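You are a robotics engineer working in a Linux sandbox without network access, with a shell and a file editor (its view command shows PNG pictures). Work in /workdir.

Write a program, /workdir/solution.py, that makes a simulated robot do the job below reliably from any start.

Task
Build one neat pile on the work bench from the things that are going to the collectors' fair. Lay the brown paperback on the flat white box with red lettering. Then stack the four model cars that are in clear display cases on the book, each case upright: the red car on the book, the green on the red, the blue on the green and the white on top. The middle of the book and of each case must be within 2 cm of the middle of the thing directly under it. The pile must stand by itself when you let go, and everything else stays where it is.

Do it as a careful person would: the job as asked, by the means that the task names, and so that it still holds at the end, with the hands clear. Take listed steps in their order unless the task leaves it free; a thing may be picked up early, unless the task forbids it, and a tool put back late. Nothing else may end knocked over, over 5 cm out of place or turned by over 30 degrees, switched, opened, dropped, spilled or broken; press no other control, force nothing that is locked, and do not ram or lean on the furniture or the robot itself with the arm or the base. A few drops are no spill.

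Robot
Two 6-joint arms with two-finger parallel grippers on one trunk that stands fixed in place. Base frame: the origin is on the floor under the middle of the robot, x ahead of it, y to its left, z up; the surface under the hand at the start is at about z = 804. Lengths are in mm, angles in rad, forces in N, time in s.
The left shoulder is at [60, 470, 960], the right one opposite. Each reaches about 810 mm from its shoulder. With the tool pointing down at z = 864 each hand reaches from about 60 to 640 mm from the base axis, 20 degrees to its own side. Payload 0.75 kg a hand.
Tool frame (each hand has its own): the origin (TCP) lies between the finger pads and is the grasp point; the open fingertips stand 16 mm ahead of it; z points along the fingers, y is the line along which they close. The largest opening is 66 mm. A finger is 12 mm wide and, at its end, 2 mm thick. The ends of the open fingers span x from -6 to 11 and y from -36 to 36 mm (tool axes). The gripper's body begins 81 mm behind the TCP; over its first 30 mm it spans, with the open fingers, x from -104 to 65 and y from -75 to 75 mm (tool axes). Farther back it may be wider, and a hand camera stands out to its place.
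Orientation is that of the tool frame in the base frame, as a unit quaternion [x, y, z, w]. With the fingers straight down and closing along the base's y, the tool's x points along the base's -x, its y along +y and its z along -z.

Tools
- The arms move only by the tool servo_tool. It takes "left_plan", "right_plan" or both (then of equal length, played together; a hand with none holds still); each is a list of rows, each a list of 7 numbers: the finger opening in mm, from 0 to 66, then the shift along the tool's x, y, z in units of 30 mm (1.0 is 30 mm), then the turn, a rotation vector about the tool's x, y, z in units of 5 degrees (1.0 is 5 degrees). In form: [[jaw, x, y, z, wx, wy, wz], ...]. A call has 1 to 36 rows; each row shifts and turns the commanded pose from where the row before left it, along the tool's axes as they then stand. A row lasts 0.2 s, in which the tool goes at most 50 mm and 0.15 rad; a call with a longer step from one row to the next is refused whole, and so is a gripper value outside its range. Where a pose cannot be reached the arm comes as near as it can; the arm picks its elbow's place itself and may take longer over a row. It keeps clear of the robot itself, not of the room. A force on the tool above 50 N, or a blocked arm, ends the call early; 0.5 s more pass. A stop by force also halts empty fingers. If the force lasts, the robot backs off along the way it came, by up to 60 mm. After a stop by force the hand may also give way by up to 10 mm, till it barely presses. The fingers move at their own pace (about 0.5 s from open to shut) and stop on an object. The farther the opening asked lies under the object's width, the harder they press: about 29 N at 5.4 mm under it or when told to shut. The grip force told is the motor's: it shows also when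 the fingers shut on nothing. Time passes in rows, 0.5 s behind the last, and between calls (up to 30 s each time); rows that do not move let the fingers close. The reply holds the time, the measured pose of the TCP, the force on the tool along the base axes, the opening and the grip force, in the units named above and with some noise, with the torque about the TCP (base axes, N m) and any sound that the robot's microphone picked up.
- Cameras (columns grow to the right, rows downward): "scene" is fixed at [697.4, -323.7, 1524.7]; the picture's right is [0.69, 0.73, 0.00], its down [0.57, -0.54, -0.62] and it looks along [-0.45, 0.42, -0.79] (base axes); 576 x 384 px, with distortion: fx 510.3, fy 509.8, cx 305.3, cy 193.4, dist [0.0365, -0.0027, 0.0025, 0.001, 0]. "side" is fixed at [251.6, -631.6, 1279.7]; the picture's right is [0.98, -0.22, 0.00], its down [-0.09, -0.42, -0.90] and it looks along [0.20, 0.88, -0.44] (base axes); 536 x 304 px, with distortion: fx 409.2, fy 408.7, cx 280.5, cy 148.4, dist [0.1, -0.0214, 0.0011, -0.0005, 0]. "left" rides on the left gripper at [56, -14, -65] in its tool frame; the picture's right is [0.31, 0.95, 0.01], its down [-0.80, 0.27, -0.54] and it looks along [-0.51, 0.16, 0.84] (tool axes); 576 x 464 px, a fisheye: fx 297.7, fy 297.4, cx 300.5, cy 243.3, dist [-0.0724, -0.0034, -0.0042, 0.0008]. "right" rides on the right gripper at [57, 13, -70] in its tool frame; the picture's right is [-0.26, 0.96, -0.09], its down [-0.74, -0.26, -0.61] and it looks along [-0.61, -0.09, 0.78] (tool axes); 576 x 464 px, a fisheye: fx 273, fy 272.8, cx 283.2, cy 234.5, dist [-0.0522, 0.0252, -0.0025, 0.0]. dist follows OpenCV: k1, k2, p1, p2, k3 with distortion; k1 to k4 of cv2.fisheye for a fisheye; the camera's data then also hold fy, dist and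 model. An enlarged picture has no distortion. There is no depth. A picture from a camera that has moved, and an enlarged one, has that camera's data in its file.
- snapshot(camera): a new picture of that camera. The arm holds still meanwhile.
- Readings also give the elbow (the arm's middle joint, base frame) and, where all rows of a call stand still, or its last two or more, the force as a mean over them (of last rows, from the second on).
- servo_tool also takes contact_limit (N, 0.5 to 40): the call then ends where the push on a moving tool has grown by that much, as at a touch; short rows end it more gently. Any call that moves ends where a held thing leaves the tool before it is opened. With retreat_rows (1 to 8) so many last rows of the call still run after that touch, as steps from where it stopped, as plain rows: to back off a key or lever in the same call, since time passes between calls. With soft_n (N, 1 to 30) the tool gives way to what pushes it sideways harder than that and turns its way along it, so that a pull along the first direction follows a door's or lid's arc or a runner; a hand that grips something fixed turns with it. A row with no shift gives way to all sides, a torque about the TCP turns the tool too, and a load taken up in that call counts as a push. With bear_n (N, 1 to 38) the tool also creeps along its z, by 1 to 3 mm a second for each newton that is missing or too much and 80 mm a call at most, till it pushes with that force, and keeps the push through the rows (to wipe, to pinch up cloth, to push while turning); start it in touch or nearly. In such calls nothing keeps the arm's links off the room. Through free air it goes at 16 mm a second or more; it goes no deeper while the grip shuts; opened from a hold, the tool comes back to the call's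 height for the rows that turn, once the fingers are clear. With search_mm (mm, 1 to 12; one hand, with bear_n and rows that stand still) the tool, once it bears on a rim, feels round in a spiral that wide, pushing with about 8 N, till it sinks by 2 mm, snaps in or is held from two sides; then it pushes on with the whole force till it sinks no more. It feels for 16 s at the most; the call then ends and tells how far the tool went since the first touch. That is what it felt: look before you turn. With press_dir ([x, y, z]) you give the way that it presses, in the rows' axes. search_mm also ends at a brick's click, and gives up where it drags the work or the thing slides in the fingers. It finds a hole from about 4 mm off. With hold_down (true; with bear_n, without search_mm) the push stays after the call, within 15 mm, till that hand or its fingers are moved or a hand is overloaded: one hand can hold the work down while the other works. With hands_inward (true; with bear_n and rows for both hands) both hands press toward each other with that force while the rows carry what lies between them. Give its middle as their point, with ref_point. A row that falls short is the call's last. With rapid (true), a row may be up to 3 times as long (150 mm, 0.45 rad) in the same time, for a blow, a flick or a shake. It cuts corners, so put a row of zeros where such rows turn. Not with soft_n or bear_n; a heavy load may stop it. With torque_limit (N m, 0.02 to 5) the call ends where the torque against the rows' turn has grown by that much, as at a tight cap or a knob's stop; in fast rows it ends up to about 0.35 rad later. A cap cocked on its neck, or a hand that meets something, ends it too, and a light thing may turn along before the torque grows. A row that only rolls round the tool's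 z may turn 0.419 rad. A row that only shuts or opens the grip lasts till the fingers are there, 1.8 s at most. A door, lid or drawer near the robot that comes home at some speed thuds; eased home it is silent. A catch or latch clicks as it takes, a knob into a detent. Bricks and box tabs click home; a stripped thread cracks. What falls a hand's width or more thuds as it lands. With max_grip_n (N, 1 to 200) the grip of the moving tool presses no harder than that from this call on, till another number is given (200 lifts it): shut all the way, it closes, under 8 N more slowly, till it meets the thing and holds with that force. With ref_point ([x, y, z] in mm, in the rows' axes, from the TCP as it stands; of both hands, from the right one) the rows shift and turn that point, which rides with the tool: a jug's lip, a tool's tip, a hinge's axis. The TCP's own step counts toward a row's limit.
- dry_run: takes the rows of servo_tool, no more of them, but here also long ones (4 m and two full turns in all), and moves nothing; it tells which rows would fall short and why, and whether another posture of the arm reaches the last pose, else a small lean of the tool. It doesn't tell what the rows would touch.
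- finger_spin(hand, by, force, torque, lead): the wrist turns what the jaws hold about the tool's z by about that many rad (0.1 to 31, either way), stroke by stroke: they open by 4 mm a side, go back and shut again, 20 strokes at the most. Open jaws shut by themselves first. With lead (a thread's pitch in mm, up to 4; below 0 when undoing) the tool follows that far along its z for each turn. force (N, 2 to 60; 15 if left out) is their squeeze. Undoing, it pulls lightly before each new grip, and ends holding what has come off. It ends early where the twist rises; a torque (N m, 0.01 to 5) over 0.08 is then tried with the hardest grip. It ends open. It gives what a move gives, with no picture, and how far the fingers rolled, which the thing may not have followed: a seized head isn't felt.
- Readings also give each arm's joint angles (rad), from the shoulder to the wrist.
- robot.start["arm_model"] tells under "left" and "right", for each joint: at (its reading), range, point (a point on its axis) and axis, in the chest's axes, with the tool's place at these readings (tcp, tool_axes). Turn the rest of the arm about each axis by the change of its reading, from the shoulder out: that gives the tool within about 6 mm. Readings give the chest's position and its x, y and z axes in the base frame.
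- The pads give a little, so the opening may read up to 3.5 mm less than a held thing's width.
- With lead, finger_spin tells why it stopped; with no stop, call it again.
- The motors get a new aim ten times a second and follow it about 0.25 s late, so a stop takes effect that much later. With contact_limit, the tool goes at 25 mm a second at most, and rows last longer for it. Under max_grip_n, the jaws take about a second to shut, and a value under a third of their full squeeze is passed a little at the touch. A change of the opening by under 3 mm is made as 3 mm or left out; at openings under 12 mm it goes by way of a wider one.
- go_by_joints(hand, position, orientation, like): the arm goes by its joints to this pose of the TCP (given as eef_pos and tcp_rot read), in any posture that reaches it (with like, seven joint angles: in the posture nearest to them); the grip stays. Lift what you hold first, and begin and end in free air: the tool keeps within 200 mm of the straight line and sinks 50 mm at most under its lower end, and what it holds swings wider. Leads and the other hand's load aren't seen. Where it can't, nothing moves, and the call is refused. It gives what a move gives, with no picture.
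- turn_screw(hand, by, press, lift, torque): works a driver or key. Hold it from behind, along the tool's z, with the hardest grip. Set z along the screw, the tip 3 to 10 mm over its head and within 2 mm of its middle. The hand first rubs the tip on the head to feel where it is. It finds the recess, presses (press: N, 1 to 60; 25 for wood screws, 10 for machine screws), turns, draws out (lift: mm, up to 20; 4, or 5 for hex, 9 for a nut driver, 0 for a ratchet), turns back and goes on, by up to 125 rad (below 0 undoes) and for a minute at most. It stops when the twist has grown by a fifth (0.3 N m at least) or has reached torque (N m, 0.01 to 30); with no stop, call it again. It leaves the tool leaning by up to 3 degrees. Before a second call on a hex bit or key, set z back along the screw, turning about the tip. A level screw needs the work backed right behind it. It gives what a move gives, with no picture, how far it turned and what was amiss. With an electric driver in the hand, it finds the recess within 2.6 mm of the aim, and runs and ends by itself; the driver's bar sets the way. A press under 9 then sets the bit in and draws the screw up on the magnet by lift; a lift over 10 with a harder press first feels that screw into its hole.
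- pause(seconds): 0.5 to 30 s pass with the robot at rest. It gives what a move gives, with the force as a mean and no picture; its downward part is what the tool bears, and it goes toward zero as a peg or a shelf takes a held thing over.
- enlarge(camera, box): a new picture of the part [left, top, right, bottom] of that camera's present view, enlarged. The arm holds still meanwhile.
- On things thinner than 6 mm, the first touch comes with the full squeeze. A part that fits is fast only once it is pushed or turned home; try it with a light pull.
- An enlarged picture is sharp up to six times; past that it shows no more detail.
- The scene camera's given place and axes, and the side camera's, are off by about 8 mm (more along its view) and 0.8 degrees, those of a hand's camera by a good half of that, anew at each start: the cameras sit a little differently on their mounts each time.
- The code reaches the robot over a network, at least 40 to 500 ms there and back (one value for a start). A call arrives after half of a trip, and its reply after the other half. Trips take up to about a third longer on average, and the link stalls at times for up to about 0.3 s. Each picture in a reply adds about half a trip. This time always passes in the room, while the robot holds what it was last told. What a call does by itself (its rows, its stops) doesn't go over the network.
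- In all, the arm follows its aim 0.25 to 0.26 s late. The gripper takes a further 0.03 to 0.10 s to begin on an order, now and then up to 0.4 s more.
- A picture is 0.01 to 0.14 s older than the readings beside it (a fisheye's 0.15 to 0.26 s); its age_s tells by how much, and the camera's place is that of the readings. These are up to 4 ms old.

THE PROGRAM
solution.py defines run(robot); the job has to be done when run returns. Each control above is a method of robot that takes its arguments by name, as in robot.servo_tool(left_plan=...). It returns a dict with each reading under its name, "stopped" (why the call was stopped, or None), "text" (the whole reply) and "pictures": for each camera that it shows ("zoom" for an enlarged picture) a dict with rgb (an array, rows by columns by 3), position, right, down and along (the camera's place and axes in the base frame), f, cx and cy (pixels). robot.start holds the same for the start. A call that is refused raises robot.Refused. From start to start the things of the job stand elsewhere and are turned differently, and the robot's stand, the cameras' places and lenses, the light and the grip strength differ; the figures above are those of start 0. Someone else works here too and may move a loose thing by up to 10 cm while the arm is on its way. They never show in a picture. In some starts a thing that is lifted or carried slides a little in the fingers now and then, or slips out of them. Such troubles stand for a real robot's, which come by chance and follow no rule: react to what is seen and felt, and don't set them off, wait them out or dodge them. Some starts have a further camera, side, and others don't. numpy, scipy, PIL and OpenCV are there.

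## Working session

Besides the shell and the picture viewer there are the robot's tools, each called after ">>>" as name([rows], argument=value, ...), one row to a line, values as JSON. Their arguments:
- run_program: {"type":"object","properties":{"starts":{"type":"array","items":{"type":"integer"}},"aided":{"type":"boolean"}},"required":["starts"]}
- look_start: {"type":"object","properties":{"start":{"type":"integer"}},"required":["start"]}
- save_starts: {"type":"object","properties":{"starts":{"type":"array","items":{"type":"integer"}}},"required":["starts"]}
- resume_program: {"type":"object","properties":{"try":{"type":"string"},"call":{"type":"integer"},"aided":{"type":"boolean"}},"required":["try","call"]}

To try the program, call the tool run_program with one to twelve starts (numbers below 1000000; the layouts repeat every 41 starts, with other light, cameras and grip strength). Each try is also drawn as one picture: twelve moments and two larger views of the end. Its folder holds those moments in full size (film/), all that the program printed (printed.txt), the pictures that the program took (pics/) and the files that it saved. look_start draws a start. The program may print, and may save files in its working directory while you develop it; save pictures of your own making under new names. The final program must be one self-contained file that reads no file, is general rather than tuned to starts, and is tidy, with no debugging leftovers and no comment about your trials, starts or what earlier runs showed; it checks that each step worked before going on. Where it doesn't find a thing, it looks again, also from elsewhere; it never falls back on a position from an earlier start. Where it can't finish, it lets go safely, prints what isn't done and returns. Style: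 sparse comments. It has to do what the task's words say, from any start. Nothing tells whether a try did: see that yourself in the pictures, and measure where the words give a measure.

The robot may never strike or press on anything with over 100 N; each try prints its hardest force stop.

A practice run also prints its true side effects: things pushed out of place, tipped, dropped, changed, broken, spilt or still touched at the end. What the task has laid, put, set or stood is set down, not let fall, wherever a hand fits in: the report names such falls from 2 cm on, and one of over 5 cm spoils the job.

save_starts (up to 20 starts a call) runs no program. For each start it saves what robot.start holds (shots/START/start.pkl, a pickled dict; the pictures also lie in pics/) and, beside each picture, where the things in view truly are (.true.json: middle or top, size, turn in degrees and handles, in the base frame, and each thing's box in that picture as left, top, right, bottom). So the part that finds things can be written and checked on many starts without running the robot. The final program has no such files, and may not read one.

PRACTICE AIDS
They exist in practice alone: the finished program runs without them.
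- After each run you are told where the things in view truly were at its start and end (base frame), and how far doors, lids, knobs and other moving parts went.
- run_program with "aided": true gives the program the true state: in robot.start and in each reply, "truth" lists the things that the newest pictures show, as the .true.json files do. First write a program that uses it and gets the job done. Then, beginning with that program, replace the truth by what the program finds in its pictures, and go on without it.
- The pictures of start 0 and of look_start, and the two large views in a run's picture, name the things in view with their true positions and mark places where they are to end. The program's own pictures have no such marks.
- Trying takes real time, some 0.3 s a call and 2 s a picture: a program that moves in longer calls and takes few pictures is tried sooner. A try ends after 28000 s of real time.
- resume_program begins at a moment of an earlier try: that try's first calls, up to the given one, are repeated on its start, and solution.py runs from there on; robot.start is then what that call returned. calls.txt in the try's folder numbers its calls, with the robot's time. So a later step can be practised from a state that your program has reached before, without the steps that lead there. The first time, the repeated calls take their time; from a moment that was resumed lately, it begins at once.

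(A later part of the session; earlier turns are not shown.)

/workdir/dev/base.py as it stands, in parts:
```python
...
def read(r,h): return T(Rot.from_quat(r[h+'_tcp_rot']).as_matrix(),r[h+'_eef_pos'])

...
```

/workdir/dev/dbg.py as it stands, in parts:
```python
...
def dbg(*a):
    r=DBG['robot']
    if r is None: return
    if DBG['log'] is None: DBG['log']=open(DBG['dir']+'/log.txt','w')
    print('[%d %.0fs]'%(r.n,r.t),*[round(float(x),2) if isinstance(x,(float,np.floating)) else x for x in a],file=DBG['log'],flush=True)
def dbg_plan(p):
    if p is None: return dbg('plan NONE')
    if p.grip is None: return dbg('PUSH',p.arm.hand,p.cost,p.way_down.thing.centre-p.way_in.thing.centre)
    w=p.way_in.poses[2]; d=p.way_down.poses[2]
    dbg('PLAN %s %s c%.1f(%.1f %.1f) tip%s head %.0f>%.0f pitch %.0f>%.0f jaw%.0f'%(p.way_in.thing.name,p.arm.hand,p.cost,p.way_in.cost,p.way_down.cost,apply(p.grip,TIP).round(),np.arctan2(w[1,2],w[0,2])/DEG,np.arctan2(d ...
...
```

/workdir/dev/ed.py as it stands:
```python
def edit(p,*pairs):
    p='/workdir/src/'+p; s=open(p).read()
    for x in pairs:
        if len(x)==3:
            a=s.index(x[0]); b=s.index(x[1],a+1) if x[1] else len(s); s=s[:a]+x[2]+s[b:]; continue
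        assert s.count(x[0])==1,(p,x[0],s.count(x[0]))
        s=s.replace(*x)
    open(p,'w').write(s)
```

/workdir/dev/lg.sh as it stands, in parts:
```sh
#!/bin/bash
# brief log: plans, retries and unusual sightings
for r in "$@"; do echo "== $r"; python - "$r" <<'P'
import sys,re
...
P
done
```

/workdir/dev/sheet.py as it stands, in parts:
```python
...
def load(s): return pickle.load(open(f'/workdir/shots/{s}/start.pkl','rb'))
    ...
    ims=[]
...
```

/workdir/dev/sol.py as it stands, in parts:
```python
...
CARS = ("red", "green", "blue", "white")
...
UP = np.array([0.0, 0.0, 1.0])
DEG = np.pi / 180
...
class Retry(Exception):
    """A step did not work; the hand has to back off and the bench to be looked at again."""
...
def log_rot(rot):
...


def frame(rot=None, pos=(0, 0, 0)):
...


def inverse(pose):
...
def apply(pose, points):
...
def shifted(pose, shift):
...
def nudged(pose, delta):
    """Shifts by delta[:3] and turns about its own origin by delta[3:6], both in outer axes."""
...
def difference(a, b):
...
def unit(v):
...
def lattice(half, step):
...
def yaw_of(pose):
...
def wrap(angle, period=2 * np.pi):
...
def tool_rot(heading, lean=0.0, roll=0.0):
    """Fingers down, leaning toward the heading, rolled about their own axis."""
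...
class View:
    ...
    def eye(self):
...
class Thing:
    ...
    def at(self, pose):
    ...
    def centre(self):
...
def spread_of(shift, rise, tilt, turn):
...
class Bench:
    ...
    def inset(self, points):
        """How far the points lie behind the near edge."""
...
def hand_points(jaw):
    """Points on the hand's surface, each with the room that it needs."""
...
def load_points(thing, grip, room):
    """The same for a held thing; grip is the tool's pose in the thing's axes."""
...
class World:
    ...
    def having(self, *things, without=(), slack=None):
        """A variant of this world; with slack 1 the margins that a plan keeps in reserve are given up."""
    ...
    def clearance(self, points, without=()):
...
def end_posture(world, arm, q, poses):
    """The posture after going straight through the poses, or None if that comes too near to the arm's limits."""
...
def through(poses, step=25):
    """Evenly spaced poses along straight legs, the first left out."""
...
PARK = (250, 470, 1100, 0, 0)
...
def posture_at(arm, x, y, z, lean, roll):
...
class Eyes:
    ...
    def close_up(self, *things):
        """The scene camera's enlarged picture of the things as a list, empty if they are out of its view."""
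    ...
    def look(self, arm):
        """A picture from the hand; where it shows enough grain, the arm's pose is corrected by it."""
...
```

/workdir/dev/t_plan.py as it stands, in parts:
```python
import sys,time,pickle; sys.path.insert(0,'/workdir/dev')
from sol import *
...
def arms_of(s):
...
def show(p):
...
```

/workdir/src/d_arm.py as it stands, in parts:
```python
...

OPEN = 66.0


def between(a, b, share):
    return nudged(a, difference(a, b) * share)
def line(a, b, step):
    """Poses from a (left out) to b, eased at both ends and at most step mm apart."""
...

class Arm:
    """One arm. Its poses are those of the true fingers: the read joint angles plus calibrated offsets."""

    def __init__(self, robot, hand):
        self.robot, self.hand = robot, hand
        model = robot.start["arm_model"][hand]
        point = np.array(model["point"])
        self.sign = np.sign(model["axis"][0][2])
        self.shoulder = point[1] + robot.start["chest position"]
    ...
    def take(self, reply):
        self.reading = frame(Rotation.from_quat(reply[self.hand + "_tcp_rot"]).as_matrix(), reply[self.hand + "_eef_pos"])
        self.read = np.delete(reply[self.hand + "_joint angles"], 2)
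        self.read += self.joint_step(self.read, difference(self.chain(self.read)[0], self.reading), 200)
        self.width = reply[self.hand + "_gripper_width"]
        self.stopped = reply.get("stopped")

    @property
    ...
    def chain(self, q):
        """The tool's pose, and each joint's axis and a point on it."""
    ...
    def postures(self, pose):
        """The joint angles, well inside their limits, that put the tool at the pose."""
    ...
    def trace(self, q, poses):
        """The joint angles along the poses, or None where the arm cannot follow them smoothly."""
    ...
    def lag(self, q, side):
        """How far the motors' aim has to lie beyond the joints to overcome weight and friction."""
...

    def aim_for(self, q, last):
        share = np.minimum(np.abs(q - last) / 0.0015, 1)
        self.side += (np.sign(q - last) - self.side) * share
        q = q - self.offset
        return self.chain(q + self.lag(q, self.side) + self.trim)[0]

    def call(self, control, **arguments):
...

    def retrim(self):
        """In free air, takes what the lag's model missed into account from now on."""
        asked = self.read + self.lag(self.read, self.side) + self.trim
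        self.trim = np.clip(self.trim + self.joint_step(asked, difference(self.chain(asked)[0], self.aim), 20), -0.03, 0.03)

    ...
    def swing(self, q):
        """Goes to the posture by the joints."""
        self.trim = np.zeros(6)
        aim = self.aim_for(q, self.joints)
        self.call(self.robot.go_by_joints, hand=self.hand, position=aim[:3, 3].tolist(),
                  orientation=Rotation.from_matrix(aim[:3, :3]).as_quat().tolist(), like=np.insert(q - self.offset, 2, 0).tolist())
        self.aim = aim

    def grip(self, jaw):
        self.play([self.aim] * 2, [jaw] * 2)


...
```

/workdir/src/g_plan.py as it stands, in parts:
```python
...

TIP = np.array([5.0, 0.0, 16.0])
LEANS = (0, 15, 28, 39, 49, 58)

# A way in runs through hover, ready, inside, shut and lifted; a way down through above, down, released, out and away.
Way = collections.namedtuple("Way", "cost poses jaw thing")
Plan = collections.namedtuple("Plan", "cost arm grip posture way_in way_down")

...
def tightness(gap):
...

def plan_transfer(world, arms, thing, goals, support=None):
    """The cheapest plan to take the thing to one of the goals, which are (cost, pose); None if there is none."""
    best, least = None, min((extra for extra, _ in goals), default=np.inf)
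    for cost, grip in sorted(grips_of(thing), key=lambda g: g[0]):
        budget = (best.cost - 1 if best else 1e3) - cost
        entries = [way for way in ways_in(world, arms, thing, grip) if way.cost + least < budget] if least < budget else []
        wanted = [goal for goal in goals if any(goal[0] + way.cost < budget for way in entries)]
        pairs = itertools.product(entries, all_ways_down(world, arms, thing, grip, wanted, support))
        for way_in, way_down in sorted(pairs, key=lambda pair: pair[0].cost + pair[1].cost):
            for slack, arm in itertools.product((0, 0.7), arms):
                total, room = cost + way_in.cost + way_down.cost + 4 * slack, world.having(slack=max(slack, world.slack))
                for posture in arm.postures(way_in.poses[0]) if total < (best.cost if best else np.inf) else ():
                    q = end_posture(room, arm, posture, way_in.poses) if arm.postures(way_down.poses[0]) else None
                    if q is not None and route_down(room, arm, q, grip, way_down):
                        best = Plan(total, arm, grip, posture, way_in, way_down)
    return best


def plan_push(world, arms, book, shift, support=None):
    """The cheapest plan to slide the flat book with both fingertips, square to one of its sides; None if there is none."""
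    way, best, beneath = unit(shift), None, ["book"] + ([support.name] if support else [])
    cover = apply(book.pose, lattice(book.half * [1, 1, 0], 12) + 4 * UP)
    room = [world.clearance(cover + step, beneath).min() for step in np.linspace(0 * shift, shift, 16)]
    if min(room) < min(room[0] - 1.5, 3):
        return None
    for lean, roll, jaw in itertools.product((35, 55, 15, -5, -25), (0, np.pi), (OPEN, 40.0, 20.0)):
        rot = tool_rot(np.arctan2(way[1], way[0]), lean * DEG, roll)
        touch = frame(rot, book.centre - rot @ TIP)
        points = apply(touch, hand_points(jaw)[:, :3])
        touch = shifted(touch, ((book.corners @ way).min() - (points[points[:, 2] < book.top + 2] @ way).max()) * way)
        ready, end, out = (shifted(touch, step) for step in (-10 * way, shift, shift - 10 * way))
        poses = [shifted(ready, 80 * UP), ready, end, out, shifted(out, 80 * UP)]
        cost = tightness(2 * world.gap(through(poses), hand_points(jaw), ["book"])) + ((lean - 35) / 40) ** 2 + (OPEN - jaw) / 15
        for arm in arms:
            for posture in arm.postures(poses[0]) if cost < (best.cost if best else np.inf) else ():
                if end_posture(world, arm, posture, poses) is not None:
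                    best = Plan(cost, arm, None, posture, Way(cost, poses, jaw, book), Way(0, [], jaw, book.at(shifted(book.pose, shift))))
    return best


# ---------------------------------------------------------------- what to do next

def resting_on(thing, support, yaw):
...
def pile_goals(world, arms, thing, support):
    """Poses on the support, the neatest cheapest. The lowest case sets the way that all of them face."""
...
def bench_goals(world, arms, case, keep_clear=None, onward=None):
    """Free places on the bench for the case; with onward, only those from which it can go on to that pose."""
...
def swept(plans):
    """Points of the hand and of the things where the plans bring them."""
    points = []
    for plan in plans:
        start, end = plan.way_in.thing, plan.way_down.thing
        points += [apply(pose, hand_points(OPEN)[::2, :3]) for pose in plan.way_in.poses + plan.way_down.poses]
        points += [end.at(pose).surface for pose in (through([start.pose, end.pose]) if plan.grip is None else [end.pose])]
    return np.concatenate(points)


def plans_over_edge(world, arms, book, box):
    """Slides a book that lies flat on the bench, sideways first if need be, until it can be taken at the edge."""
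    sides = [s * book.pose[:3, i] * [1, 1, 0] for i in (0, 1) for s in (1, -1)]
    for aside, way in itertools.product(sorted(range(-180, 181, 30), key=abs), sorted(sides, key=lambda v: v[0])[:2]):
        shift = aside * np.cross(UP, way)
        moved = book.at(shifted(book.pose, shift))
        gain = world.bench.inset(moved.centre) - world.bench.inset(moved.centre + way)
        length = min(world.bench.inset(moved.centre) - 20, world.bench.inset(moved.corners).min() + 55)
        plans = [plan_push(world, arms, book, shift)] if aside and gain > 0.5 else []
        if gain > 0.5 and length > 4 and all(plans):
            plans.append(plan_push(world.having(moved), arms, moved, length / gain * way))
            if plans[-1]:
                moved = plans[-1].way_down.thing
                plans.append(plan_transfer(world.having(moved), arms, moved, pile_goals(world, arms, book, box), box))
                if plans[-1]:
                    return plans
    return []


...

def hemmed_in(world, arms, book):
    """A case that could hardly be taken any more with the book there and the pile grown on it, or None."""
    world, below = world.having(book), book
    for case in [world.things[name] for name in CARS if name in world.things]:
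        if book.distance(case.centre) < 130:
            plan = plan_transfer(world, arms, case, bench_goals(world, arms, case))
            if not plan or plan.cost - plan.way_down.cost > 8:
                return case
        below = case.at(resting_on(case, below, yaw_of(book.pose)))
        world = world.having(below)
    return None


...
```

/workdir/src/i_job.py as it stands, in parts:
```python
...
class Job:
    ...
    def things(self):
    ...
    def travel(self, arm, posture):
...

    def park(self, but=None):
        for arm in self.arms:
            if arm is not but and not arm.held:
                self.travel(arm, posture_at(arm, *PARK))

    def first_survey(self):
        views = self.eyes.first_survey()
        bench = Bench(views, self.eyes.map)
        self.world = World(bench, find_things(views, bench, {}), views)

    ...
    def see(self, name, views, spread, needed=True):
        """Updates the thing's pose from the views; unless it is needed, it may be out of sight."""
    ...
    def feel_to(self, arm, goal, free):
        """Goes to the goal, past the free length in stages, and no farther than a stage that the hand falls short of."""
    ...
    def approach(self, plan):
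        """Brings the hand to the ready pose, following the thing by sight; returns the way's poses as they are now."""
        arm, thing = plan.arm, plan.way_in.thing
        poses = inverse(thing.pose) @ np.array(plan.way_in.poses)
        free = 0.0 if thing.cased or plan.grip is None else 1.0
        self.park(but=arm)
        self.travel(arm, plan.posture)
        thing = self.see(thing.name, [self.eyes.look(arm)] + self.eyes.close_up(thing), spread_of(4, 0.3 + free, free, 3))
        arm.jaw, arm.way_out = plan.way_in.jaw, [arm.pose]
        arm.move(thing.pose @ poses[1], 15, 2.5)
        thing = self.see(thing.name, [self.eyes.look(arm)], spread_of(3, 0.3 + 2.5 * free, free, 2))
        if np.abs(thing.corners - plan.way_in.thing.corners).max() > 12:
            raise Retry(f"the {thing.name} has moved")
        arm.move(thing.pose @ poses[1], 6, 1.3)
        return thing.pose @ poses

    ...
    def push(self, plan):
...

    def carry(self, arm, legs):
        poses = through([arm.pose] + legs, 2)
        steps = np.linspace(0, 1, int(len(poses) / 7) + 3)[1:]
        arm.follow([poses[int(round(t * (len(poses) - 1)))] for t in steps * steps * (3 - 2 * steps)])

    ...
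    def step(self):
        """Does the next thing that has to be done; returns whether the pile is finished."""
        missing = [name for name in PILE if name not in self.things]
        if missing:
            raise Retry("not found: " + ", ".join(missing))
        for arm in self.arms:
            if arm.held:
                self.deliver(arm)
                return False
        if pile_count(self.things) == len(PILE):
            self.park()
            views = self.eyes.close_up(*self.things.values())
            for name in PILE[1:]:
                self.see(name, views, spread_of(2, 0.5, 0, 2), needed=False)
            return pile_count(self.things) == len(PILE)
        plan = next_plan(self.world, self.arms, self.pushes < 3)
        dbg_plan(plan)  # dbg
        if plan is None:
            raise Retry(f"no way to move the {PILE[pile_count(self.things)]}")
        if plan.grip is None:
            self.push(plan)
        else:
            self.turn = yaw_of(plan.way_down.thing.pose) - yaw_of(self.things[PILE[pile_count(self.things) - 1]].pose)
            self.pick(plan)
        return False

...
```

```bash
cd /workdir && cat > /tmp/e1.py <<'E'
import sys; sys.path.insert(0,'/workdir/dev')
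from ed import edit
edit('d_arm.py',
("OPEN = 66.0\n","OPEN = 66.0\nTIP = np.array([5.0, 0.0, 16.0])\nJOINT_STIFFNESS = np.array([100, 200, 420, 120, 120, 120]) * 1e3\n"),
("    def aim_for(","    def retrim(",'''    def aim_for(self, q, last, push=(0, 0, 0)):
        share = np.minimum(np.abs(q - last) / 0.0015, 1)
        self.side += (np.sign(q - last) - self.side) * share
        q = q - self.offset
        pose, axes, points = self.chain(q)
        strain = np.cross(axes, apply(pose, TIP) - points) @ push / JOINT_STIFFNESS
        return self.chain(q + self.lag(q, self.side) + self.trim + strain)[0]

    def rows_to(self, aims, jaws):
        rows = []
        for aim, jaw in zip(aims, jaws):
            gap = difference(self.aim, aim)
            count = int(max(np.linalg.norm(gap[:3]) / 45, np.linalg.norm(gap[3:]) / 0.14)) + 1
            for _ in range(count):
                step = inverse(self.aim) @ nudged(self.aim, gap / count)
                rows.append([float(jaw), *(step[:3, 3] / 30), *(log_rot(step[:3, :3]) / (5 * DEG))])
                self.aim = nudged(self.aim, gap / count)
        self.jaw = jaws[-1]
        return rows

    def aims_along(self, poses, pushes):
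        path = self.trace(self.joints, poses)
        if path is None:
            raise Retry(f"the {self.hand} arm cannot follow its path")
        return [self.aim_for(*step) for step in zip(path, [self.joints] + path, pushes)]

    def follow(self, poses, jaws=None):
        aims = self.aims_along(poses, np.zeros((len(poses), 3)))
        play([self], [self.rows_to(aims, [self.jaw] * len(aims) if jaws is None else jaws)])

'''),
("        self.call(self.robot.go_by_joints","        self.aim = aim",'''        call([self], self.robot.go_by_joints, hand=self.hand, position=aim[:3, 3].tolist(),
             orientation=Rotation.from_matrix(aim[:3, :3]).as_quat().tolist(), like=np.insert(q - self.offset, 2, 0).tolist())
'''),
("        self.play([self.aim] * 2, [jaw] * 2)\n",'''        play([self], [self.rows_to([self.aim] * 2, [jaw] * 2)])


class Clasp:
    """Both arms with a thing between their fingertips; grips are the hands' poses in the thing's axes."""

    SQUEEZE = 11.0

    def __init__(self, arms, grips, pose):
        self.arms, self.grips, self.trail = arms, grips, [pose]

    @property
    def holds(self):
        now, meant = (np.linalg.norm(apply(a, TIP) - apply(b, TIP)) for a, b in ([arm.pose for arm in self.arms], self.grips))
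        dbg("clasp", now - meant, *[difference(self.trail[-1] @ g, a.pose)[:3] for a, g in zip(self.arms, self.grips)])  # dbg
        return abs(now - meant) < 7

    def follow(self, poses, squeezes):
        aims = []
        for arm, grip in zip(self.arms, self.grips):
            inward = -unit(apply(grip, TIP) * [1, 1, 0])
            aims.append(arm.aims_along(np.array(poses) @ grip, [s * pose[:3, :3] @ inward for s, pose in zip(squeezes, poses)]))
        play(self.arms, [arm.rows_to(part, [arm.jaw] * len(part)) for arm, part in zip(self.arms, aims)])

    def squeeze(self, start, end):
        self.follow(self.trail[-1:] * 6, np.linspace(start, end, 7)[1:] * self.SQUEEZE)

    def move(self, goal, step):
        poses = line(self.trail[-1], goal, step)
        self.follow(poses, [self.SQUEEZE] * len(poses))
        self.trail.append(goal)
'''),
("class Arm:",'''def call(arms, control, **arguments):
    try:
        reply = control(**arguments)
        stopped = reply["stopped"]
        for arm in arms:
            arm.take(reply)
    except arms[0].robot.Refused as refusal:
        stopped = str(refusal)
    if stopped:
        for arm in arms:
            arm.aim = arm.chain(arm.read + arm.lag(arm.read, arm.side))[0]
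        raise Retry(f"a move was stopped: {stopped}")


def play(arms, plans):
    """Plays each arm's rows, all together."""
    count = max(map(len, plans))
    plans = np.array([rows + [rows[-1][:1] + [0] * 6] * (count - len(rows)) for rows in plans])
    for part in np.array_split(plans, (count + 35) // 36, 1):
        call(arms, arms[0].robot.servo_tool, **{arm.hand + "_plan": rows.tolist() for arm, rows in zip(arms, part)})


class Arm:'''),
('''        self.stopped = reply.get("stopped")\n''',''),
)
edit('g_plan.py',
("TIP = np.array([5.0, 0.0, 16.0])\n",""),
('Plan = collections.namedtuple("Plan", "cost arm grip posture way_in way_down")','Plan = collections.namedtuple("Plan", "cost arm grip posture way_in way_down partner", defaults=[None])'),
("def plan_push(","# ---------------------------------------------------------------- what",'''def touches(book, way, leans):
    """(cost, jaw, pose in the book's axes) of a hand whose two fingertips bear on the book's side, in that way."""
    way = unit(way @ book.pose[:3, :3] * [1, 1, 0])
    for lean, roll, jaw in itertools.product(leans, (0, np.pi), (OPEN, 40.0, 20.0)):
        rot = tool_rot(np.arctan2(way[1], way[0]), lean * DEG, roll)
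        pose = frame(rot, -2 * UP - rot @ TIP)
        points = apply(pose, hand_points(jaw)[:, :3])
        reach = book.half @ np.abs(way) + (points[points[:, 2] < book.half[2] + 2] @ way).max()
        yield ((lean - 35) / 40) ** 2 + (OPEN - jaw) / 15, jaw, shifted(pose, -reach * way)


def plan_push(world, arms, book, shift, support=None):
    """The cheapest plan to slide the flat book with both fingertips, square to one of its sides; None if there is none."""
    way, best, beneath = unit(shift), None, ["book"] + ([support.name] if support else [])
    cover = apply(book.pose, lattice(book.half * [1, 1, 0], 12) + 4 * UP)
    room = [world.clearance(cover + step, beneath).min() for step in np.linspace(0 * shift, shift, 16)]
    if min(room) < min(room[0] - 1.5, 3):
        return None
    for cost, jaw, touch in touches(book, way, (35, 48, 15, -5, -25)):
        ready, end, out = (shifted(book.pose @ touch, step) for step in (-10 * way, shift, shift - 10 * way))
        poses = [shifted(ready, 80 * UP), ready, end, out, shifted(out, 80 * UP)]
        cost += tightness(2 * world.gap(through(poses), hand_points(jaw), ["book"]))
        for arm in arms:
            for posture in arm.postures(poses[0]) if cost < (best.cost if best else np.inf) else ():
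                if end_posture(world, arm, posture, poses) is not None:
                    best = Plan(cost, arm, None, posture, Way(cost, poses, jaw, book), Way(0, [], jaw, book.at(shifted(book.pose, shift))))
    return best


def plan_clasp_side(world, arm, book, way, path):
    """One hand's part in carrying the book along the path while it bears on it in that way."""
    best = None
    for extra, jaw, touch in touches(book, way, (35, 47, 25)):
        clear = shifted(touch, -9 * way @ book.pose[:3, :3])
        ready, out, held = path[0] @ clear, path[-1] @ clear, list(np.array(path[:1] + through(path)) @ touch)
        poses = [shifted(ready, 70 * UP), ready, *held, out, shifted(out, 70 * UP)]
        if (best and extra > best.cost) or not (arm.postures(ready) and arm.postures(out)):
            continue
        cost = extra + tightness(2 * world.gap(through(poses), hand_points(jaw), ["book"]))
        for slack, posture in itertools.product((0, 0.7), arm.postures(poses[0])):
            if cost + 4 * slack < (best.cost if best else np.inf) and end_posture(world.having(slack=slack), arm, posture, poses) is not None:
                best = Plan(cost + 4 * slack, arm, touch, posture, Way(0, poses[:3], jaw, book), Way(0, poses[-3:], jaw, book.at(path[-1])))
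    return best


def clasp_path(world, book, goal):
    """Up, across and down again, clear of everything; None if the book has no room there."""
    points = load_points(book, np.eye(4), 12)
    for lift in (30, 55, 85):
        path = [book.pose, shifted(book.pose, (lift + max(0, goal[2, 3] - book.centre[2])) * UP), shifted(goal, lift * UP), goal]
        if world.gap(through(path[1:3]), points, ["book"]) > 0:
            return path
    return None


def plan_clasp(world, arms, book, goals, support):
    """The cheapest plan to carry the book between both hands' fingertips; None if there is none."""
    best = None
    for (extra, goal), axis, sign in itertools.product(sorted(goals, key=lambda goal: goal[0]), (0, 1), (1, -1)):
        way, footprint = sign * book.pose[:3, axis], apply(goal, lattice(book.half * [1, 1, 0], 12) + 4 * UP)
        cost = CLASP_COST + extra + tightness(world.clearance(footprint, ["book", support.name]).min() - 3)
        if max(way[1], sign * goal[1, axis]) > -0.3 or cost >= (best.cost if best else np.inf):
            continue
        path = clasp_path(world, book, goal)
        left = path and plan_clasp_side(world, arms[0], book, way, path)
        right = left and plan_clasp_side(world, arms[1], book, -way, path)
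        if right and cost + left.cost + right.cost < (best.cost if best else np.inf):
            best = left._replace(cost=cost + left.cost + right.cost, partner=right)
    return best


'''),
("LEANS = (0, 15, 28, 39, 49, 58)\n","LEANS = (0, 15, 28, 39, 49, 58)\nCLASP_COST = 0.0\n"),
("    for plan in plans:\n        start","    for plan in plans + [plan.partner for plan in plans if plan.partner]:\n        start"),
("def plans_over_edge(","def hemmed_in(",'''def plans_for_book(world, arms, book, box):
    """The steps that bring the book onto the box; one that lies on the bench may have to be slid into the open first."""
    goals = pile_goals(world, arms, book, box)
    plan = plan_clasp(world, arms, book, goals, box)
    on_bench = book.level and book.bottom < world.bench.level + 8
    if not on_bench and (not plan or plan.cost > 5):
        plan = plan_transfer(world, arms, book, goals, box, plan)
    shifts = [length * book.pose[:3, axis] * [1, 1, 0] for length in (25, -25, 60, -60, 110, -110) for axis in (0, 1)]
    for shift in shifts if on_bench and not plan else ():
        moved = book.at(shifted(book.pose, shift))
        first = world.bench.inset(moved.centre) > 30 and plan_push(world, arms, book, shift)
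        second = first and plan_clasp(world.having(moved), arms, moved, goals, box)
        if second:
            return [first, second]
    return [plan] if plan else []


def plans_to_pile(world, arms, thing, support):
    """The steps that bring the thing onto the support, with everything else left where it is."""
    if not thing.cased:
        return plans_for_book(world, arms, thing, support)
    goals = pile_goals(world, arms, thing, support)
    direct = plan_transfer(world, arms, thing, goals, support)
    if not direct or direct.way_down.cost > 12:
        spots = bench_goals(world, arms, thing, onward=min(goals, key=lambda goal: goal[0])[1])
        for _ in range(3):
            first = plan_transfer(world, arms, thing, spots)
            if not first:
                break
            moved = first.way_down.thing
            second = plan_transfer(world.having(moved), arms, moved, goals, support)
            if second and (not direct or second.cost + 6 < direct.cost):
                return [first, second]
            spots = [spot for spot in spots if np.linalg.norm(spot[1][:3, 3] - moved.centre) > 1]
    return [direct] if direct else []


'''),
("def plan_transfer(world, arms, thing, goals, support=None):","def plan_transfer(world, arms, thing, goals, support=None, best=None):"),
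("best, least = None, min((extra","least = min((extra"),
)
edit('i_job.py',
("    def park(","    def first_survey",'''    def park(self, *but):
        for arm in self.arms:
            if arm not in but and not arm.held:
                self.travel(arm, posture_at(arm, *PARK))

'''),
("        self.park(but=arm)\n",""),
("free = 0.0 if thing.cased or plan.grip is None else 1.0","free = 0.0 if thing.cased or len(poses) < 5 or plan.grip is None else 1.0"),
("    def carry(self",'''    def clasp(self, plans):
        """Carries the book onto the box between both hands' fingertips."""
        for plan in plans:
            hover, ready, _ = self.approach(plan)
            plan.arm.way_out = [ready, hover]
        book = self.things["book"]
        for plan in plans:
            self.feel_to(plan.arm, book.pose @ plan.grip, 5)
        both = Clasp(self.arms, [plan.grip for plan in plans], book.pose)
        goal = plans[0].way_down.thing.pose
        _, raised, above, _ = clasp_path(self.world, plans[0].way_in.thing, goal)
        both.squeeze(0, 1)
        for pose, step in ((raised, 8), (above, 14)):
            if not both.holds:
                raise Retry("the book is not between the fingers")
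            both.move(pose, step)
            self.things["book"] = book.at(pose)
        both.holds  # dbg
        views = [self.eyes.look(arm) for arm in self.arms] + self.eyes.close_up(book.at(above), self.things["box"])
        book = self.see("book", views, spread_of(3, 4, 3, 2))
        box = self.see("box", views, spread_of(3, 0.3, 0, 2), needed=False)
        goal = resting_on(book, box, yaw_of(goal))
        both.move(shifted(goal @ inverse(book.pose) @ above, -3 * UP), 5)
        both.holds  # dbg
        both.squeeze(1, 0)
        self.things["book"] = book.at(goal)
        for plan in plans:
            for pose in inverse(plan.way_down.thing.pose) @ np.array(plan.way_down.poses[1:]):
                plan.arm.move(goal @ pose, 8)
            plan.arm.way_out = []
        views = [self.eyes.look(arm) for arm in self.arms] + self.eyes.close_up(book.at(goal))
        self.see("book", views, spread_of(5, 1.5, 0.5, 4))
        self.see("box", views, spread_of(3, 0.3, 0, 2), needed=False)

    def carry(self'''),
("""        if plan.grip is None:
            self.push(plan)""","""        self.park(*(self.arms if plan.partner else [plan.arm]))
        if plan.partner:
            self.clasp([plan, plan.partner])
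        elif plan.grip is None:
            self.push(plan)"""),
)
s=open('/workdir/dev/dbg.py').read()
s=s.replace("    w=p.way_in.poses[2];","    if p.partner: return dbg('CLASP c%.1f'%p.cost,*[x for q in (p,p.partner) for x in (apply(q.grip,TIP).round(),'lean%.0f'%(np.arccos(-q.grip[2,2])/DEG),q.way_in.jaw)],p.way_in.thing.centre,'>',p.way_down.thing.centre,round(yaw_of(p.way_down.thing.pose)/DEG))\n    w=p.way_in.poses[2];")
open('/workdir/dev/dbg.py','w').write(s)
s=open('/workdir/dev/t_plan.py').read()
s=s.replace("    w=p.way_in.poses[2];","    if p.partner: return 'CLASP c%.1f %s y%.0f'%(p.cost,[(abs(apply(q.grip,TIP))[:2].argmax().item(),round(np.arccos(-q.grip[2,2])/DEG),int(q.way_in.jaw)) for q in (p,p.partner)],wrap(yaw_of(t.pose)/DEG,180))\n    w=p.way_in.poses[2];")
open('/workdir/dev/t_plan.py','w').write(s)
E
python /tmp/e1.py && ./build.sh && cd dev && export OMP_NUM_THREADS=1 && cat > t_clasp.py <<'E'
from t_plan import *
for s in map(int,sys.argv[1:]):
    W=pickle.load(open(f'/workdir/cache/world{s}.pk','rb')); arms=arms_of(s%41); b,x=W.things['book'],W.things['box']; t=time.time()
    G=pile_goals(W,arms,b,x)
    print(s,'box y%.0f'%wrap(yaw_of(x.pose)/DEG,180),show(plan_clasp(W,arms,b,G,x)),'| no cases:',show(plan_clasp(W.having(without=CARS),arms,b,G,x)),'%.1fs'%(time.time()-t))
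E
python t_clasp.py 1 2 4 5 11 14 16 23 27 33 35 40
```

```text
1 box y22 NONE | no cases: NONE 1.3s
2 box y61 NONE | no cases: NONE 0.8s
4 box y85 NONE | no cases: NONE 1.1s
5 box y-76 NONE | no cases: NONE 0.8s
11 box y-53 NONE | no cases: NONE 0.6s
14 box y83 NONE | no cases: NONE 0.1s
16 box y48 CLASP c17.4 [(0, 25, 40), (0, 25, 66)] y78 | no cases: CLASP c3.4 [(0, 25, 40), (0, 25, 66)] y48 1.0s
23 box y-59 NONE | no cases: NONE 0.5s
27 box y76 NONE | no cases: NONE 0.7s
33 box y88 NONE | no cases: NONE 0.8s
35 box y81 NONE | no cases: NONE 0.5s
40 box y-59 CLASP c18.9 [(0, 47, 66), (0, 25, 40)] y-89 | no cases: CLASP c18.9 [(0, 47, 66), (0, 25, 40)] y-89 0.7s
```

```bash
cd /workdir/dev && export OMP_NUM_THREADS=1 && cat > t_clasp2.py <<'E'
from t_plan import *
for s in map(int,sys.argv[1:]):
    W=pickle.load(open(f'/workdir/cache/world{s}.pk','rb')); arms=arms_of(s%41); b,x=W.things['book'],W.things['box']
    goal=min((g for c,g in pile_goals(W,arms,b,x) if c==0),key=lambda g:abs(wrap(yaw_of(g)-yaw_of(b.pose))))
    path=clasp_path(W,b,goal); print(s,b.centre,goal[:3,3],path is not None)
    if not path: continue
    way=b.pose[:3,0]*-np.sign(b.pose[1,0])
    for arm,w in zip(arms,(way,-way)):
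        out=[]
        for extra,jaw,touch in touches(b,w,(35,47,25)):
            if jaw!=40: continue
            held=list(np.array(path)@touch)
            out.append('g%s r%d %s'%([round(W.gap(h,hand_points(jaw),['book'])) for h in held[::3]],max(np.linalg.norm(apply(p,-arm.links[2]*UP)-arm.shoulder) for p in held),''.join(str(int(end_posture(W,arm,q,held) is not None)) for q in arm.postures(held[0]))))
        print('  ',arm.hand,*out,sep=' | ')
E
python t_clasp2.py 2 16 23 33 35 4
```

```text
2 [395.2 216.1 848.7] [276.6 167.6 831.7] True
   | left | g[-5, 3] r349 11 | g[-5, 8] r349 11 | g[-6, -16] r351 11 | g[-6, -11] r352 11 | g[-4, 19] r357 11 | g[-4, 14] r354 11
   | right | g[4, 19] r589 10 | g[4, 23] r582 00 | g[3, 6] r559 00 | g[3, -10] r553 00 | g[4, 30] r618  | g[4, 30] r610 
16 [322.1 161.3 810.4] [310.7 -50.8 841. ] True
   | left | g[3, 2] r545 11 | g[3, 0] r544 11 | g[2, -7] r540 11 | g[2, -4] r539 11 | g[4, 5] r550 11 | g[4, 2] r549 11
   | right | g[-1, 29] r488 10 | g[-3, 30] r479 00 | g[-19, 13] r451 00 | g[-19, 0] r443 00 | g[3, 30] r523 1 | g[3, 30] r513 0
23 [445.7 289.4 864.8] [337.1 -16.2 840.5] True
   | left | g[34, 30] r413 00 | g[34, 30] r412 00 | g[34, 30] r412 00 | g[34, 25] r412 00 | g[34, 29] r415 10 | g[34, 29] r414 00
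   | right | g[15, 24] r671  | g[15, 24] r663  | g[15, 11] r638  | g[14, 12] r631  | g[15, 26] r701  | g[15, 25] r693 
33 [545.4 308.  857.5] [352.8  23.1 840.7] True
   | left | g[24, 30] r524 11 | g[22, 30] r525 11 | g[21, 30] r527 11 | g[20, 30] r528 11 | g[26, 30] r522 11 | g[25, 30] r522 11
   | right | g[6, 13] r735  | g[6, 8] r728  | g[6, -7] r704  | g[5, 1] r697  | g[6, 20] r766  | g[6, 14] r757 
35 [483.6 219.9 851. ] [379.5 -34.3 832.5] True
   | left | g[32, 30] r464 11 | g[32, 21] r459 11 | g[32, 11] r449 11 | g[24, -6] r449 11 | g[32, 30] r485 11 | g[32, 30] r479 11
   | right | g[31, 13] r632  | g[39, 16] r624  | g[11, -7] r601  | g[25, -11] r595 00 | g[43, 28] r661  | g[43, 24] r653 
4 [316.8 240.4 830.7] [303.8  32.5 833. ] True
   | left | g[-4, -6] r362 11 | g[-16, -7] r355 11 | g[-23, -7] r336 01 | g[-49, -9] r331 1 | g[0, -4] r386 11 | g[0, -5] r379 11
   | right | g[17, 30] r638  | g[17, 22] r629  | g[15, 30] r597 00 | g[15, -9] r588 10 | g[18, 30] r673  | g[18, 30] r663 
```

```bash
cd /workdir/dev && export OMP_NUM_THREADS=1 && python t_plan.py 16 40
```

```text
16 box y48 red l c22(16 0) [27  0] p75>75 j57 z824 y0 | green r c1(0 0) [-2  0] p62>62 z824 y90 | CLASP c3.4 [(0, 25, 40), (0, 25, 66)] y48 | red l c0(0 0) [-1  0] p75>75 z875 y48 | green l c1(0 0) [2 0] p62>62 z922 y48 | blue r c0(0 0) [0 0] p90>90 z969 y48 | white r c0(0 0) [1 0] p75>75 z1016 y48
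40 box y-59 CLASP c18.9 [(0, 47, 66), (0, 25, 40)] y-89 14s | red l c9(3 0) [27  0] p75>75 j61 z884 y-89 | green r c1(0 0) [2 0] p62>62 z931 y-89 | blue r c1(0 0) [2 0] p62>62 z978 y-89 | white r c1(0 0) [2 0] p62>62 z1025 y-89
```

>>> run_program(starts=[16,2])

```text
start 16: the program ran to its end; ended at 568 s after 486 calls; force stops 0; side effects: none; picture: runs/014_start16/film.png
truly, at the start (base frame, mm): paperback middle [317.0, 160.0, 813.0], turned 168.0 degrees; document box middle [307.0, -52.0, 817.0], turned 48.0 degrees; cased model car middle [456.0, 55.0, 826.0], turned -10.0 degrees; cased model car middle [458.0, -1.0, 826.0], turned -3.0 degrees; cased model car middle [329.0, -391.0, 826.0], turned -104.0 degrees; cased model car middle [394.0, -193.0, 826.0], turned -89.0 degrees; parts box middle [432.0, 239.0, 827.0], turned -91.0 degrees; dull fastback body shell middle [529.0, 179.0, 811.0], turned -30.0 degrees; paint jar cap middle [579.0, -83.0, 843.0], turned -100.0 degrees; paint jar middle [579.0, -83.0, 819.0], turned -100.0 degrees; dull van body shell middle [618.0, 5.0, 816.0], turned -56.0 degrees; paint jar cap middle [601.0, -148.0, 843.0], turned -125.0 degrees; paint jar middle [601.0, -148.0, 819.0], turned -125.0 degrees; wheel axle middle [666.0, 229.0, 811.0], turned -74.0 degrees; wheel axle middle [664.0, 248.0, 811.0], turned -74.0 degrees; wheel axle middle [655.0, 266.0, 811.0], turned -74.0 degrees
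truly, at the end (base frame, mm): paperback middle [320.0, 176.0, 813.0], turned 46.0 degrees; document box middle [307.0, -52.0, 817.0], turned 48.0 degrees; cased model car middle [462.0, 110.0, 826.0], turned 0.0 degrees; cased model car middle [460.0, -10.0, 826.0], turned 2.0 degrees; cased model car middle [329.0, -391.0, 826.0], turned -104.0 degrees; cased model car middle [406.0, -225.0, 826.0], turned -135.0 degrees; parts box middle [432.0, 239.0, 827.0], turned -91.0 degrees; dull fastback body shell middle [529.0, 179.0, 811.0], turned -30.0 degrees; rebuilt sedan middle [561.0, 414.0, 814.0], turned -57.0 degrees; wheel axle middle [645.0, 302.0, 811.0], turned -74.0 degrees; paint jar cap middle [579.0, -83.0, 843.0], turned -100.0 degrees; axle tray middle [656.0, 264.0, 814.0], turned -74.0 degrees; paint jar middle [579.0, -83.0, 819.0], turned -100.0 degrees; dull van body shell middle [618.0, 5.0, 816.0], turned -56.0 degrees; rebuilt coupe middle [604.0, 487.0, 813.0], turned -87.0 degrees; paint jar cap middle [601.0, -148.0, 843.0], turned -125.0 degrees
truly, parts that move: rear wheels turns from 0 (shut) to 360 (open) degrees: -0 at the start, -0 to -0 on the way, -0 at the end; front wheels turns from 0 (shut) to 360 (open) degrees: -0 at the start, -0 to -0 on the way, -0 at the end; front wheels turns from 0 (shut) to 360 (open) degrees: -0 at the start, -0 to -0 on the way, -0 at the end; rear wheels turns from 0 (shut) to 360 (open) degrees: -0 at the start, -0 to -0 on the way, -0 at the end; front wheels turns from 0 (shut) to 360 (open) degrees: -0 at the start, -0 to -0 on the way, -0 at the end; rear wheels turns from 0 (shut) to 360 (open) degrees: -0 at the start, -0 to -0 on the way, -0 at the end; battery contact spring slides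 from 0 (shut) to 2 (open) mm: -0 at the start, -0 to -0 on the way, -0 at the end; press lever turns from 0 (shut) to 85 (open) degrees: -0 at the start, -0 to -0 on the way, -0 at the end
the green has moved
the book is not between the fingers
the book is not between the fingers
the book is not between the fingers
the book is not between the fingers
Not done: the book is not between the fingers

start 2: the program ran to its end; ended at 416 s after 289 calls; force stops 0; side effects: none; picture: runs/014_start2/film.png
truly, at the start (base frame, mm): paperback middle [397.0, 215.0, 851.0], turned 71.0 degrees; document box middle [280.0, 167.0, 808.0], turned -120.0 degrees; cased model car middle [457.0, 114.0, 816.0], turned 16.0 degrees; cased model car middle [479.0, -11.0, 816.0], turned -6.0 degrees; cased model car middle [291.0, -47.0, 816.0], turned -94.0 degrees; cased model car middle [381.0, -23.0, 816.0], turned -87.0 degrees; paint jar cap middle [567.0, -84.0, 833.0], turned -88.0 degrees; paint jar middle [567.0, -84.0, 810.0], turned -88.0 degrees; parts box middle [401.0, 325.0, 816.0], turned -89.0 degrees; flat rechargeable battery middle [515.0, -206.0, 800.0], turned -49.0 degrees; paint jar cap middle [648.0, -68.0, 833.0], turned -97.0 degrees; paint jar cap middle [632.0, -180.0, 833.0], turned -122.0 degrees; paint jar middle [648.0, -68.0, 810.0], turned -97.0 degrees; dull fastback body shell middle [521.0, 302.0, 801.0], turned -81.0 degrees; paint jar middle [632.0, -180.0, 810.0], turned -122.0 degrees; flat rechargeable battery middle [562.0, -285.0, 800.0], turned 20.0 degrees
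truly, at the end (base frame, mm): paperback middle [277.0, 166.0, 833.0], turned -75.0 degrees; document box middle [280.0, 167.0, 807.0], turned -120.0 degrees; cased model car middle [279.0, 165.0, 867.0], turned 91.0 degrees; cased model car middle [279.0, 164.0, 914.0], turned -89.0 degrees; cased model car middle [279.0, 168.0, 961.0], turned -87.0 degrees; cased model car middle [279.0, 168.0, 1008.0], turned 93.0 degrees; parts box middle [400.0, 324.0, 816.0], turned -89.0 degrees; rear wheels middle [466.0, 498.0, 810.0], turned to -0.0 degrees (shut 0.0, open 360.0); rebuilt sedan middle [475.0, 476.0, 804.0], turned -65.0 degrees; front wheels middle [485.0, 455.0, 810.0], turned to -0.0 degrees (shut 0.0, open 360.0); resin window mould middle [506.0, -346.0, 800.0], turned -71.0 degrees; resin window mould middle [551.0, -502.0, 800.0], turned -54.0 degrees; dull fastback body shell middle [521.0, 302.0, 801.0], turned -81.0 degrees; unsealed blister card middle [555.0, -645.0, 810.0], turned -179.0 degrees
truly, parts that move: rear wheels turns from 0 (shut) to 360 (open) degrees: -0 at the start, -0 to -0 on the way, -0 at the end; front wheels turns from 0 (shut) to 360 (open) degrees: -0 at the start, -0 to -0 on the way, -0 at the end; press lever turns from 0 (shut) to 85 (open) degrees: -0 at the start, -0 to -0 on the way, -0 at the end; buffing wheel turns from 0 (shut) to 360 (open) degrees: 0 at the start, 0 to 0 on the way, 0 at the end; buffer switch turns from -12 (shut) to 12 (open) degrees: -12 at the start, -12 to -12 on the way, -12 at the end; curing lamp start button slides from 0 (shut) to 2 (open) mm: -0 at the start, -0 to -0 on the way, -0 at the end; sealer switch turns from -12 (shut) to 12 (open) degrees: -12 at the start, -12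 to -12 on the way, -12 at the end; battery contact spring slides from 0 (shut) to 2 (open) mm: -0 at the start, -0 to -0 on the way, -0 at the end
```

```bash
cd /workdir && dev/lg.sh 014_16 014_2 | cut -c1-150 | head -70
```

```text
== 014_16
[45 50s] PLAN red left c22.5(15.8 1.0) tip[27. 0. -11.] head -10>-0 pitch 75>75 jaw57 [460.9 56.4 822.3] > [466. 112. 822.4] 180
[81 99s] PLAN green right c0.6(0.0 0.0) tip[-2. 0. -11.] head -3>90 pitch 62>62 jaw66 [463.3 0.1 822.4] > [494. 0. 822.4] -90
[88 108s] see#7 green share 0.94 [69, 51] moved [1.6 -8.7 -0.1] [0. 0. 5.] at [464.9 -8.6 822.3]
[91 112s] RETRY the green has moved
[151 174s] survey blue white red green book box
[151 174s] PLAN white right c0.0(0.0 0.0) tip[0. 0. -12.] head 69>45 pitch 90>90 jaw66 [398.8 -191.7 822.3] > [410. -224. 822.4] 45
[183 213s] CLASP c9.6 [95. -0. -2.] lean25 40.0 [-95. 0. -2.] lean25 66.0 [322.7 161.9 808.9] > [311.1 -50.5 839.5] 138
[208 238s] clasp 5.05 [0.1 4. -2.4] [0.8 -1. -1.8]
[209 242s] clasp -23.45 [-6.9 -12.4 0.6] [-5.8 10.7 8.9]
[209 242s] RETRY the book is not between the fingers
[274 315s] survey blue white red green box book
[274 315s] CLASP c10.3 [95. 0. -2.] lean25 40.0 [-95. -0. -2.] lean25 66.0 [323.9 164.1 809. ] > [311.1 -50.5 839.6] 138
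[298 342s] clasp 5.39 [1.9 3.8 -1.7] [0.6 -1.1 -1.6]
[299 346s] clasp -23.39 [-7.6 -12.9 0.6] [-6.6 10.1 10.3]
[299 346s] RETRY the book is not between the fingers
[364 419s] survey blue white red green box book
[364 419s] CLASP c9.3 [95. 0. -2.] lean25 40.0 [-95. -0. -2.] lean25 66.0 [324.4 169.6 808.9] > [310.9 -50.4 839.1] 138
[369 426s] see#23 book share 0.57 [141, 189] moved [1. -0.4 1.2] [0. 0. -0.2] at [325.3 169.2 810. ]
[390 448s] feel [-3.9 1.5 -0.9]
[391 449s] clasp 1.06 [-0.4 1.1 -1.3] [2.2 -0.3 0.3]
[392 453s] clasp -20.38 [-6.3 -12.6 2.7] [-2.7 7. 4.9]
[392 453s] RETRY the book is not between the fingers
[458 528s] survey blue white red green box book
[458 528s] CLASP c14.5 [94. 0. -2.] lean35 20.0 [-95. -0. -2.] lean25 66.0 [325.9 174.4 809.2] > [311. -50.6 839.3] 138
[481 554s] clasp 6.79 [1.6 5. -2.2] [-0.1 -1.2 -1.4]
[482 557s] clasp -23.19 [-6.6 -11.6 1.9] [-8.1 11.9 9. ]
[482 557s] RETRY the book is not between the fingers
== 014_2
[45 51s] PLAN white right c2.0(0.0 0.0) tip[-12. 0. -11.] head 93>135 pitch 62>62 jaw66 [380. -22.5 814.6] > [438. -112. 814.4] 135
[80 119s] PLAN blue right c0.0(0.0 0.0) tip[0. 0. -12.] head 86>90 pitch 90>90 jaw66 [289.7 -46.4 814.3] > [298. -168. 814.4] 90
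[112 174s] PLAN book right c18.3(0.4 16.1) tip[-62. 17. 0.] head 76>76 pitch 12>25 jaw66 [394.8 216.4 849.1] > [273.4 162.7 832.1] 91
[121 201s] see#13 book share 0.85 [223] moved [-1.1 -4. 1.9] [0. 1.1 0.6] at [393.8 212.6 851. ]
[149 237s] see#18 book share 0.93 [222, 223] moved [1. 4.6 -1.2] [0.2 -0.3 0.1] at [275.4 166.3 831.5]
[149 237s] PLAN red left c0.0(0.0 0.0) tip[0. 0. -12.] head 16>91 pitch 90>90 jaw66 [454.7 115.6 814.5] > [275.4 166.3 866. ] 91
[183 280s] see#26 red share 0.71 [74, 51] moved [3.6 -3.8 0.4] [-0. 0.3 -0.2] at [278.6 162.8 866.2]
[183 280s] PLAN green left c0.6(0.0 0.0) tip[-2. 0. -11.] head -5>-89 pitch 62>62 jaw66 [478.2 -8.9 814.6] > [278.6 162.8 913.2] 91
[215 320s] PLAN blue right c1.2(0.0 0.0) tip[3. 0. -11.] head 90>92 pitch 51>51 jaw66 [299.7 -167.8 814.6] > [276. 163.7 960.4] 92
[252 366s] PLAN white right c2.0(0.0 0.0) tip[-3. 0. -10.] head -45>93 pitch 41>41 jaw66 [438.3 -110.2 815.2] > [276. 166.4 1007.8] -87
```

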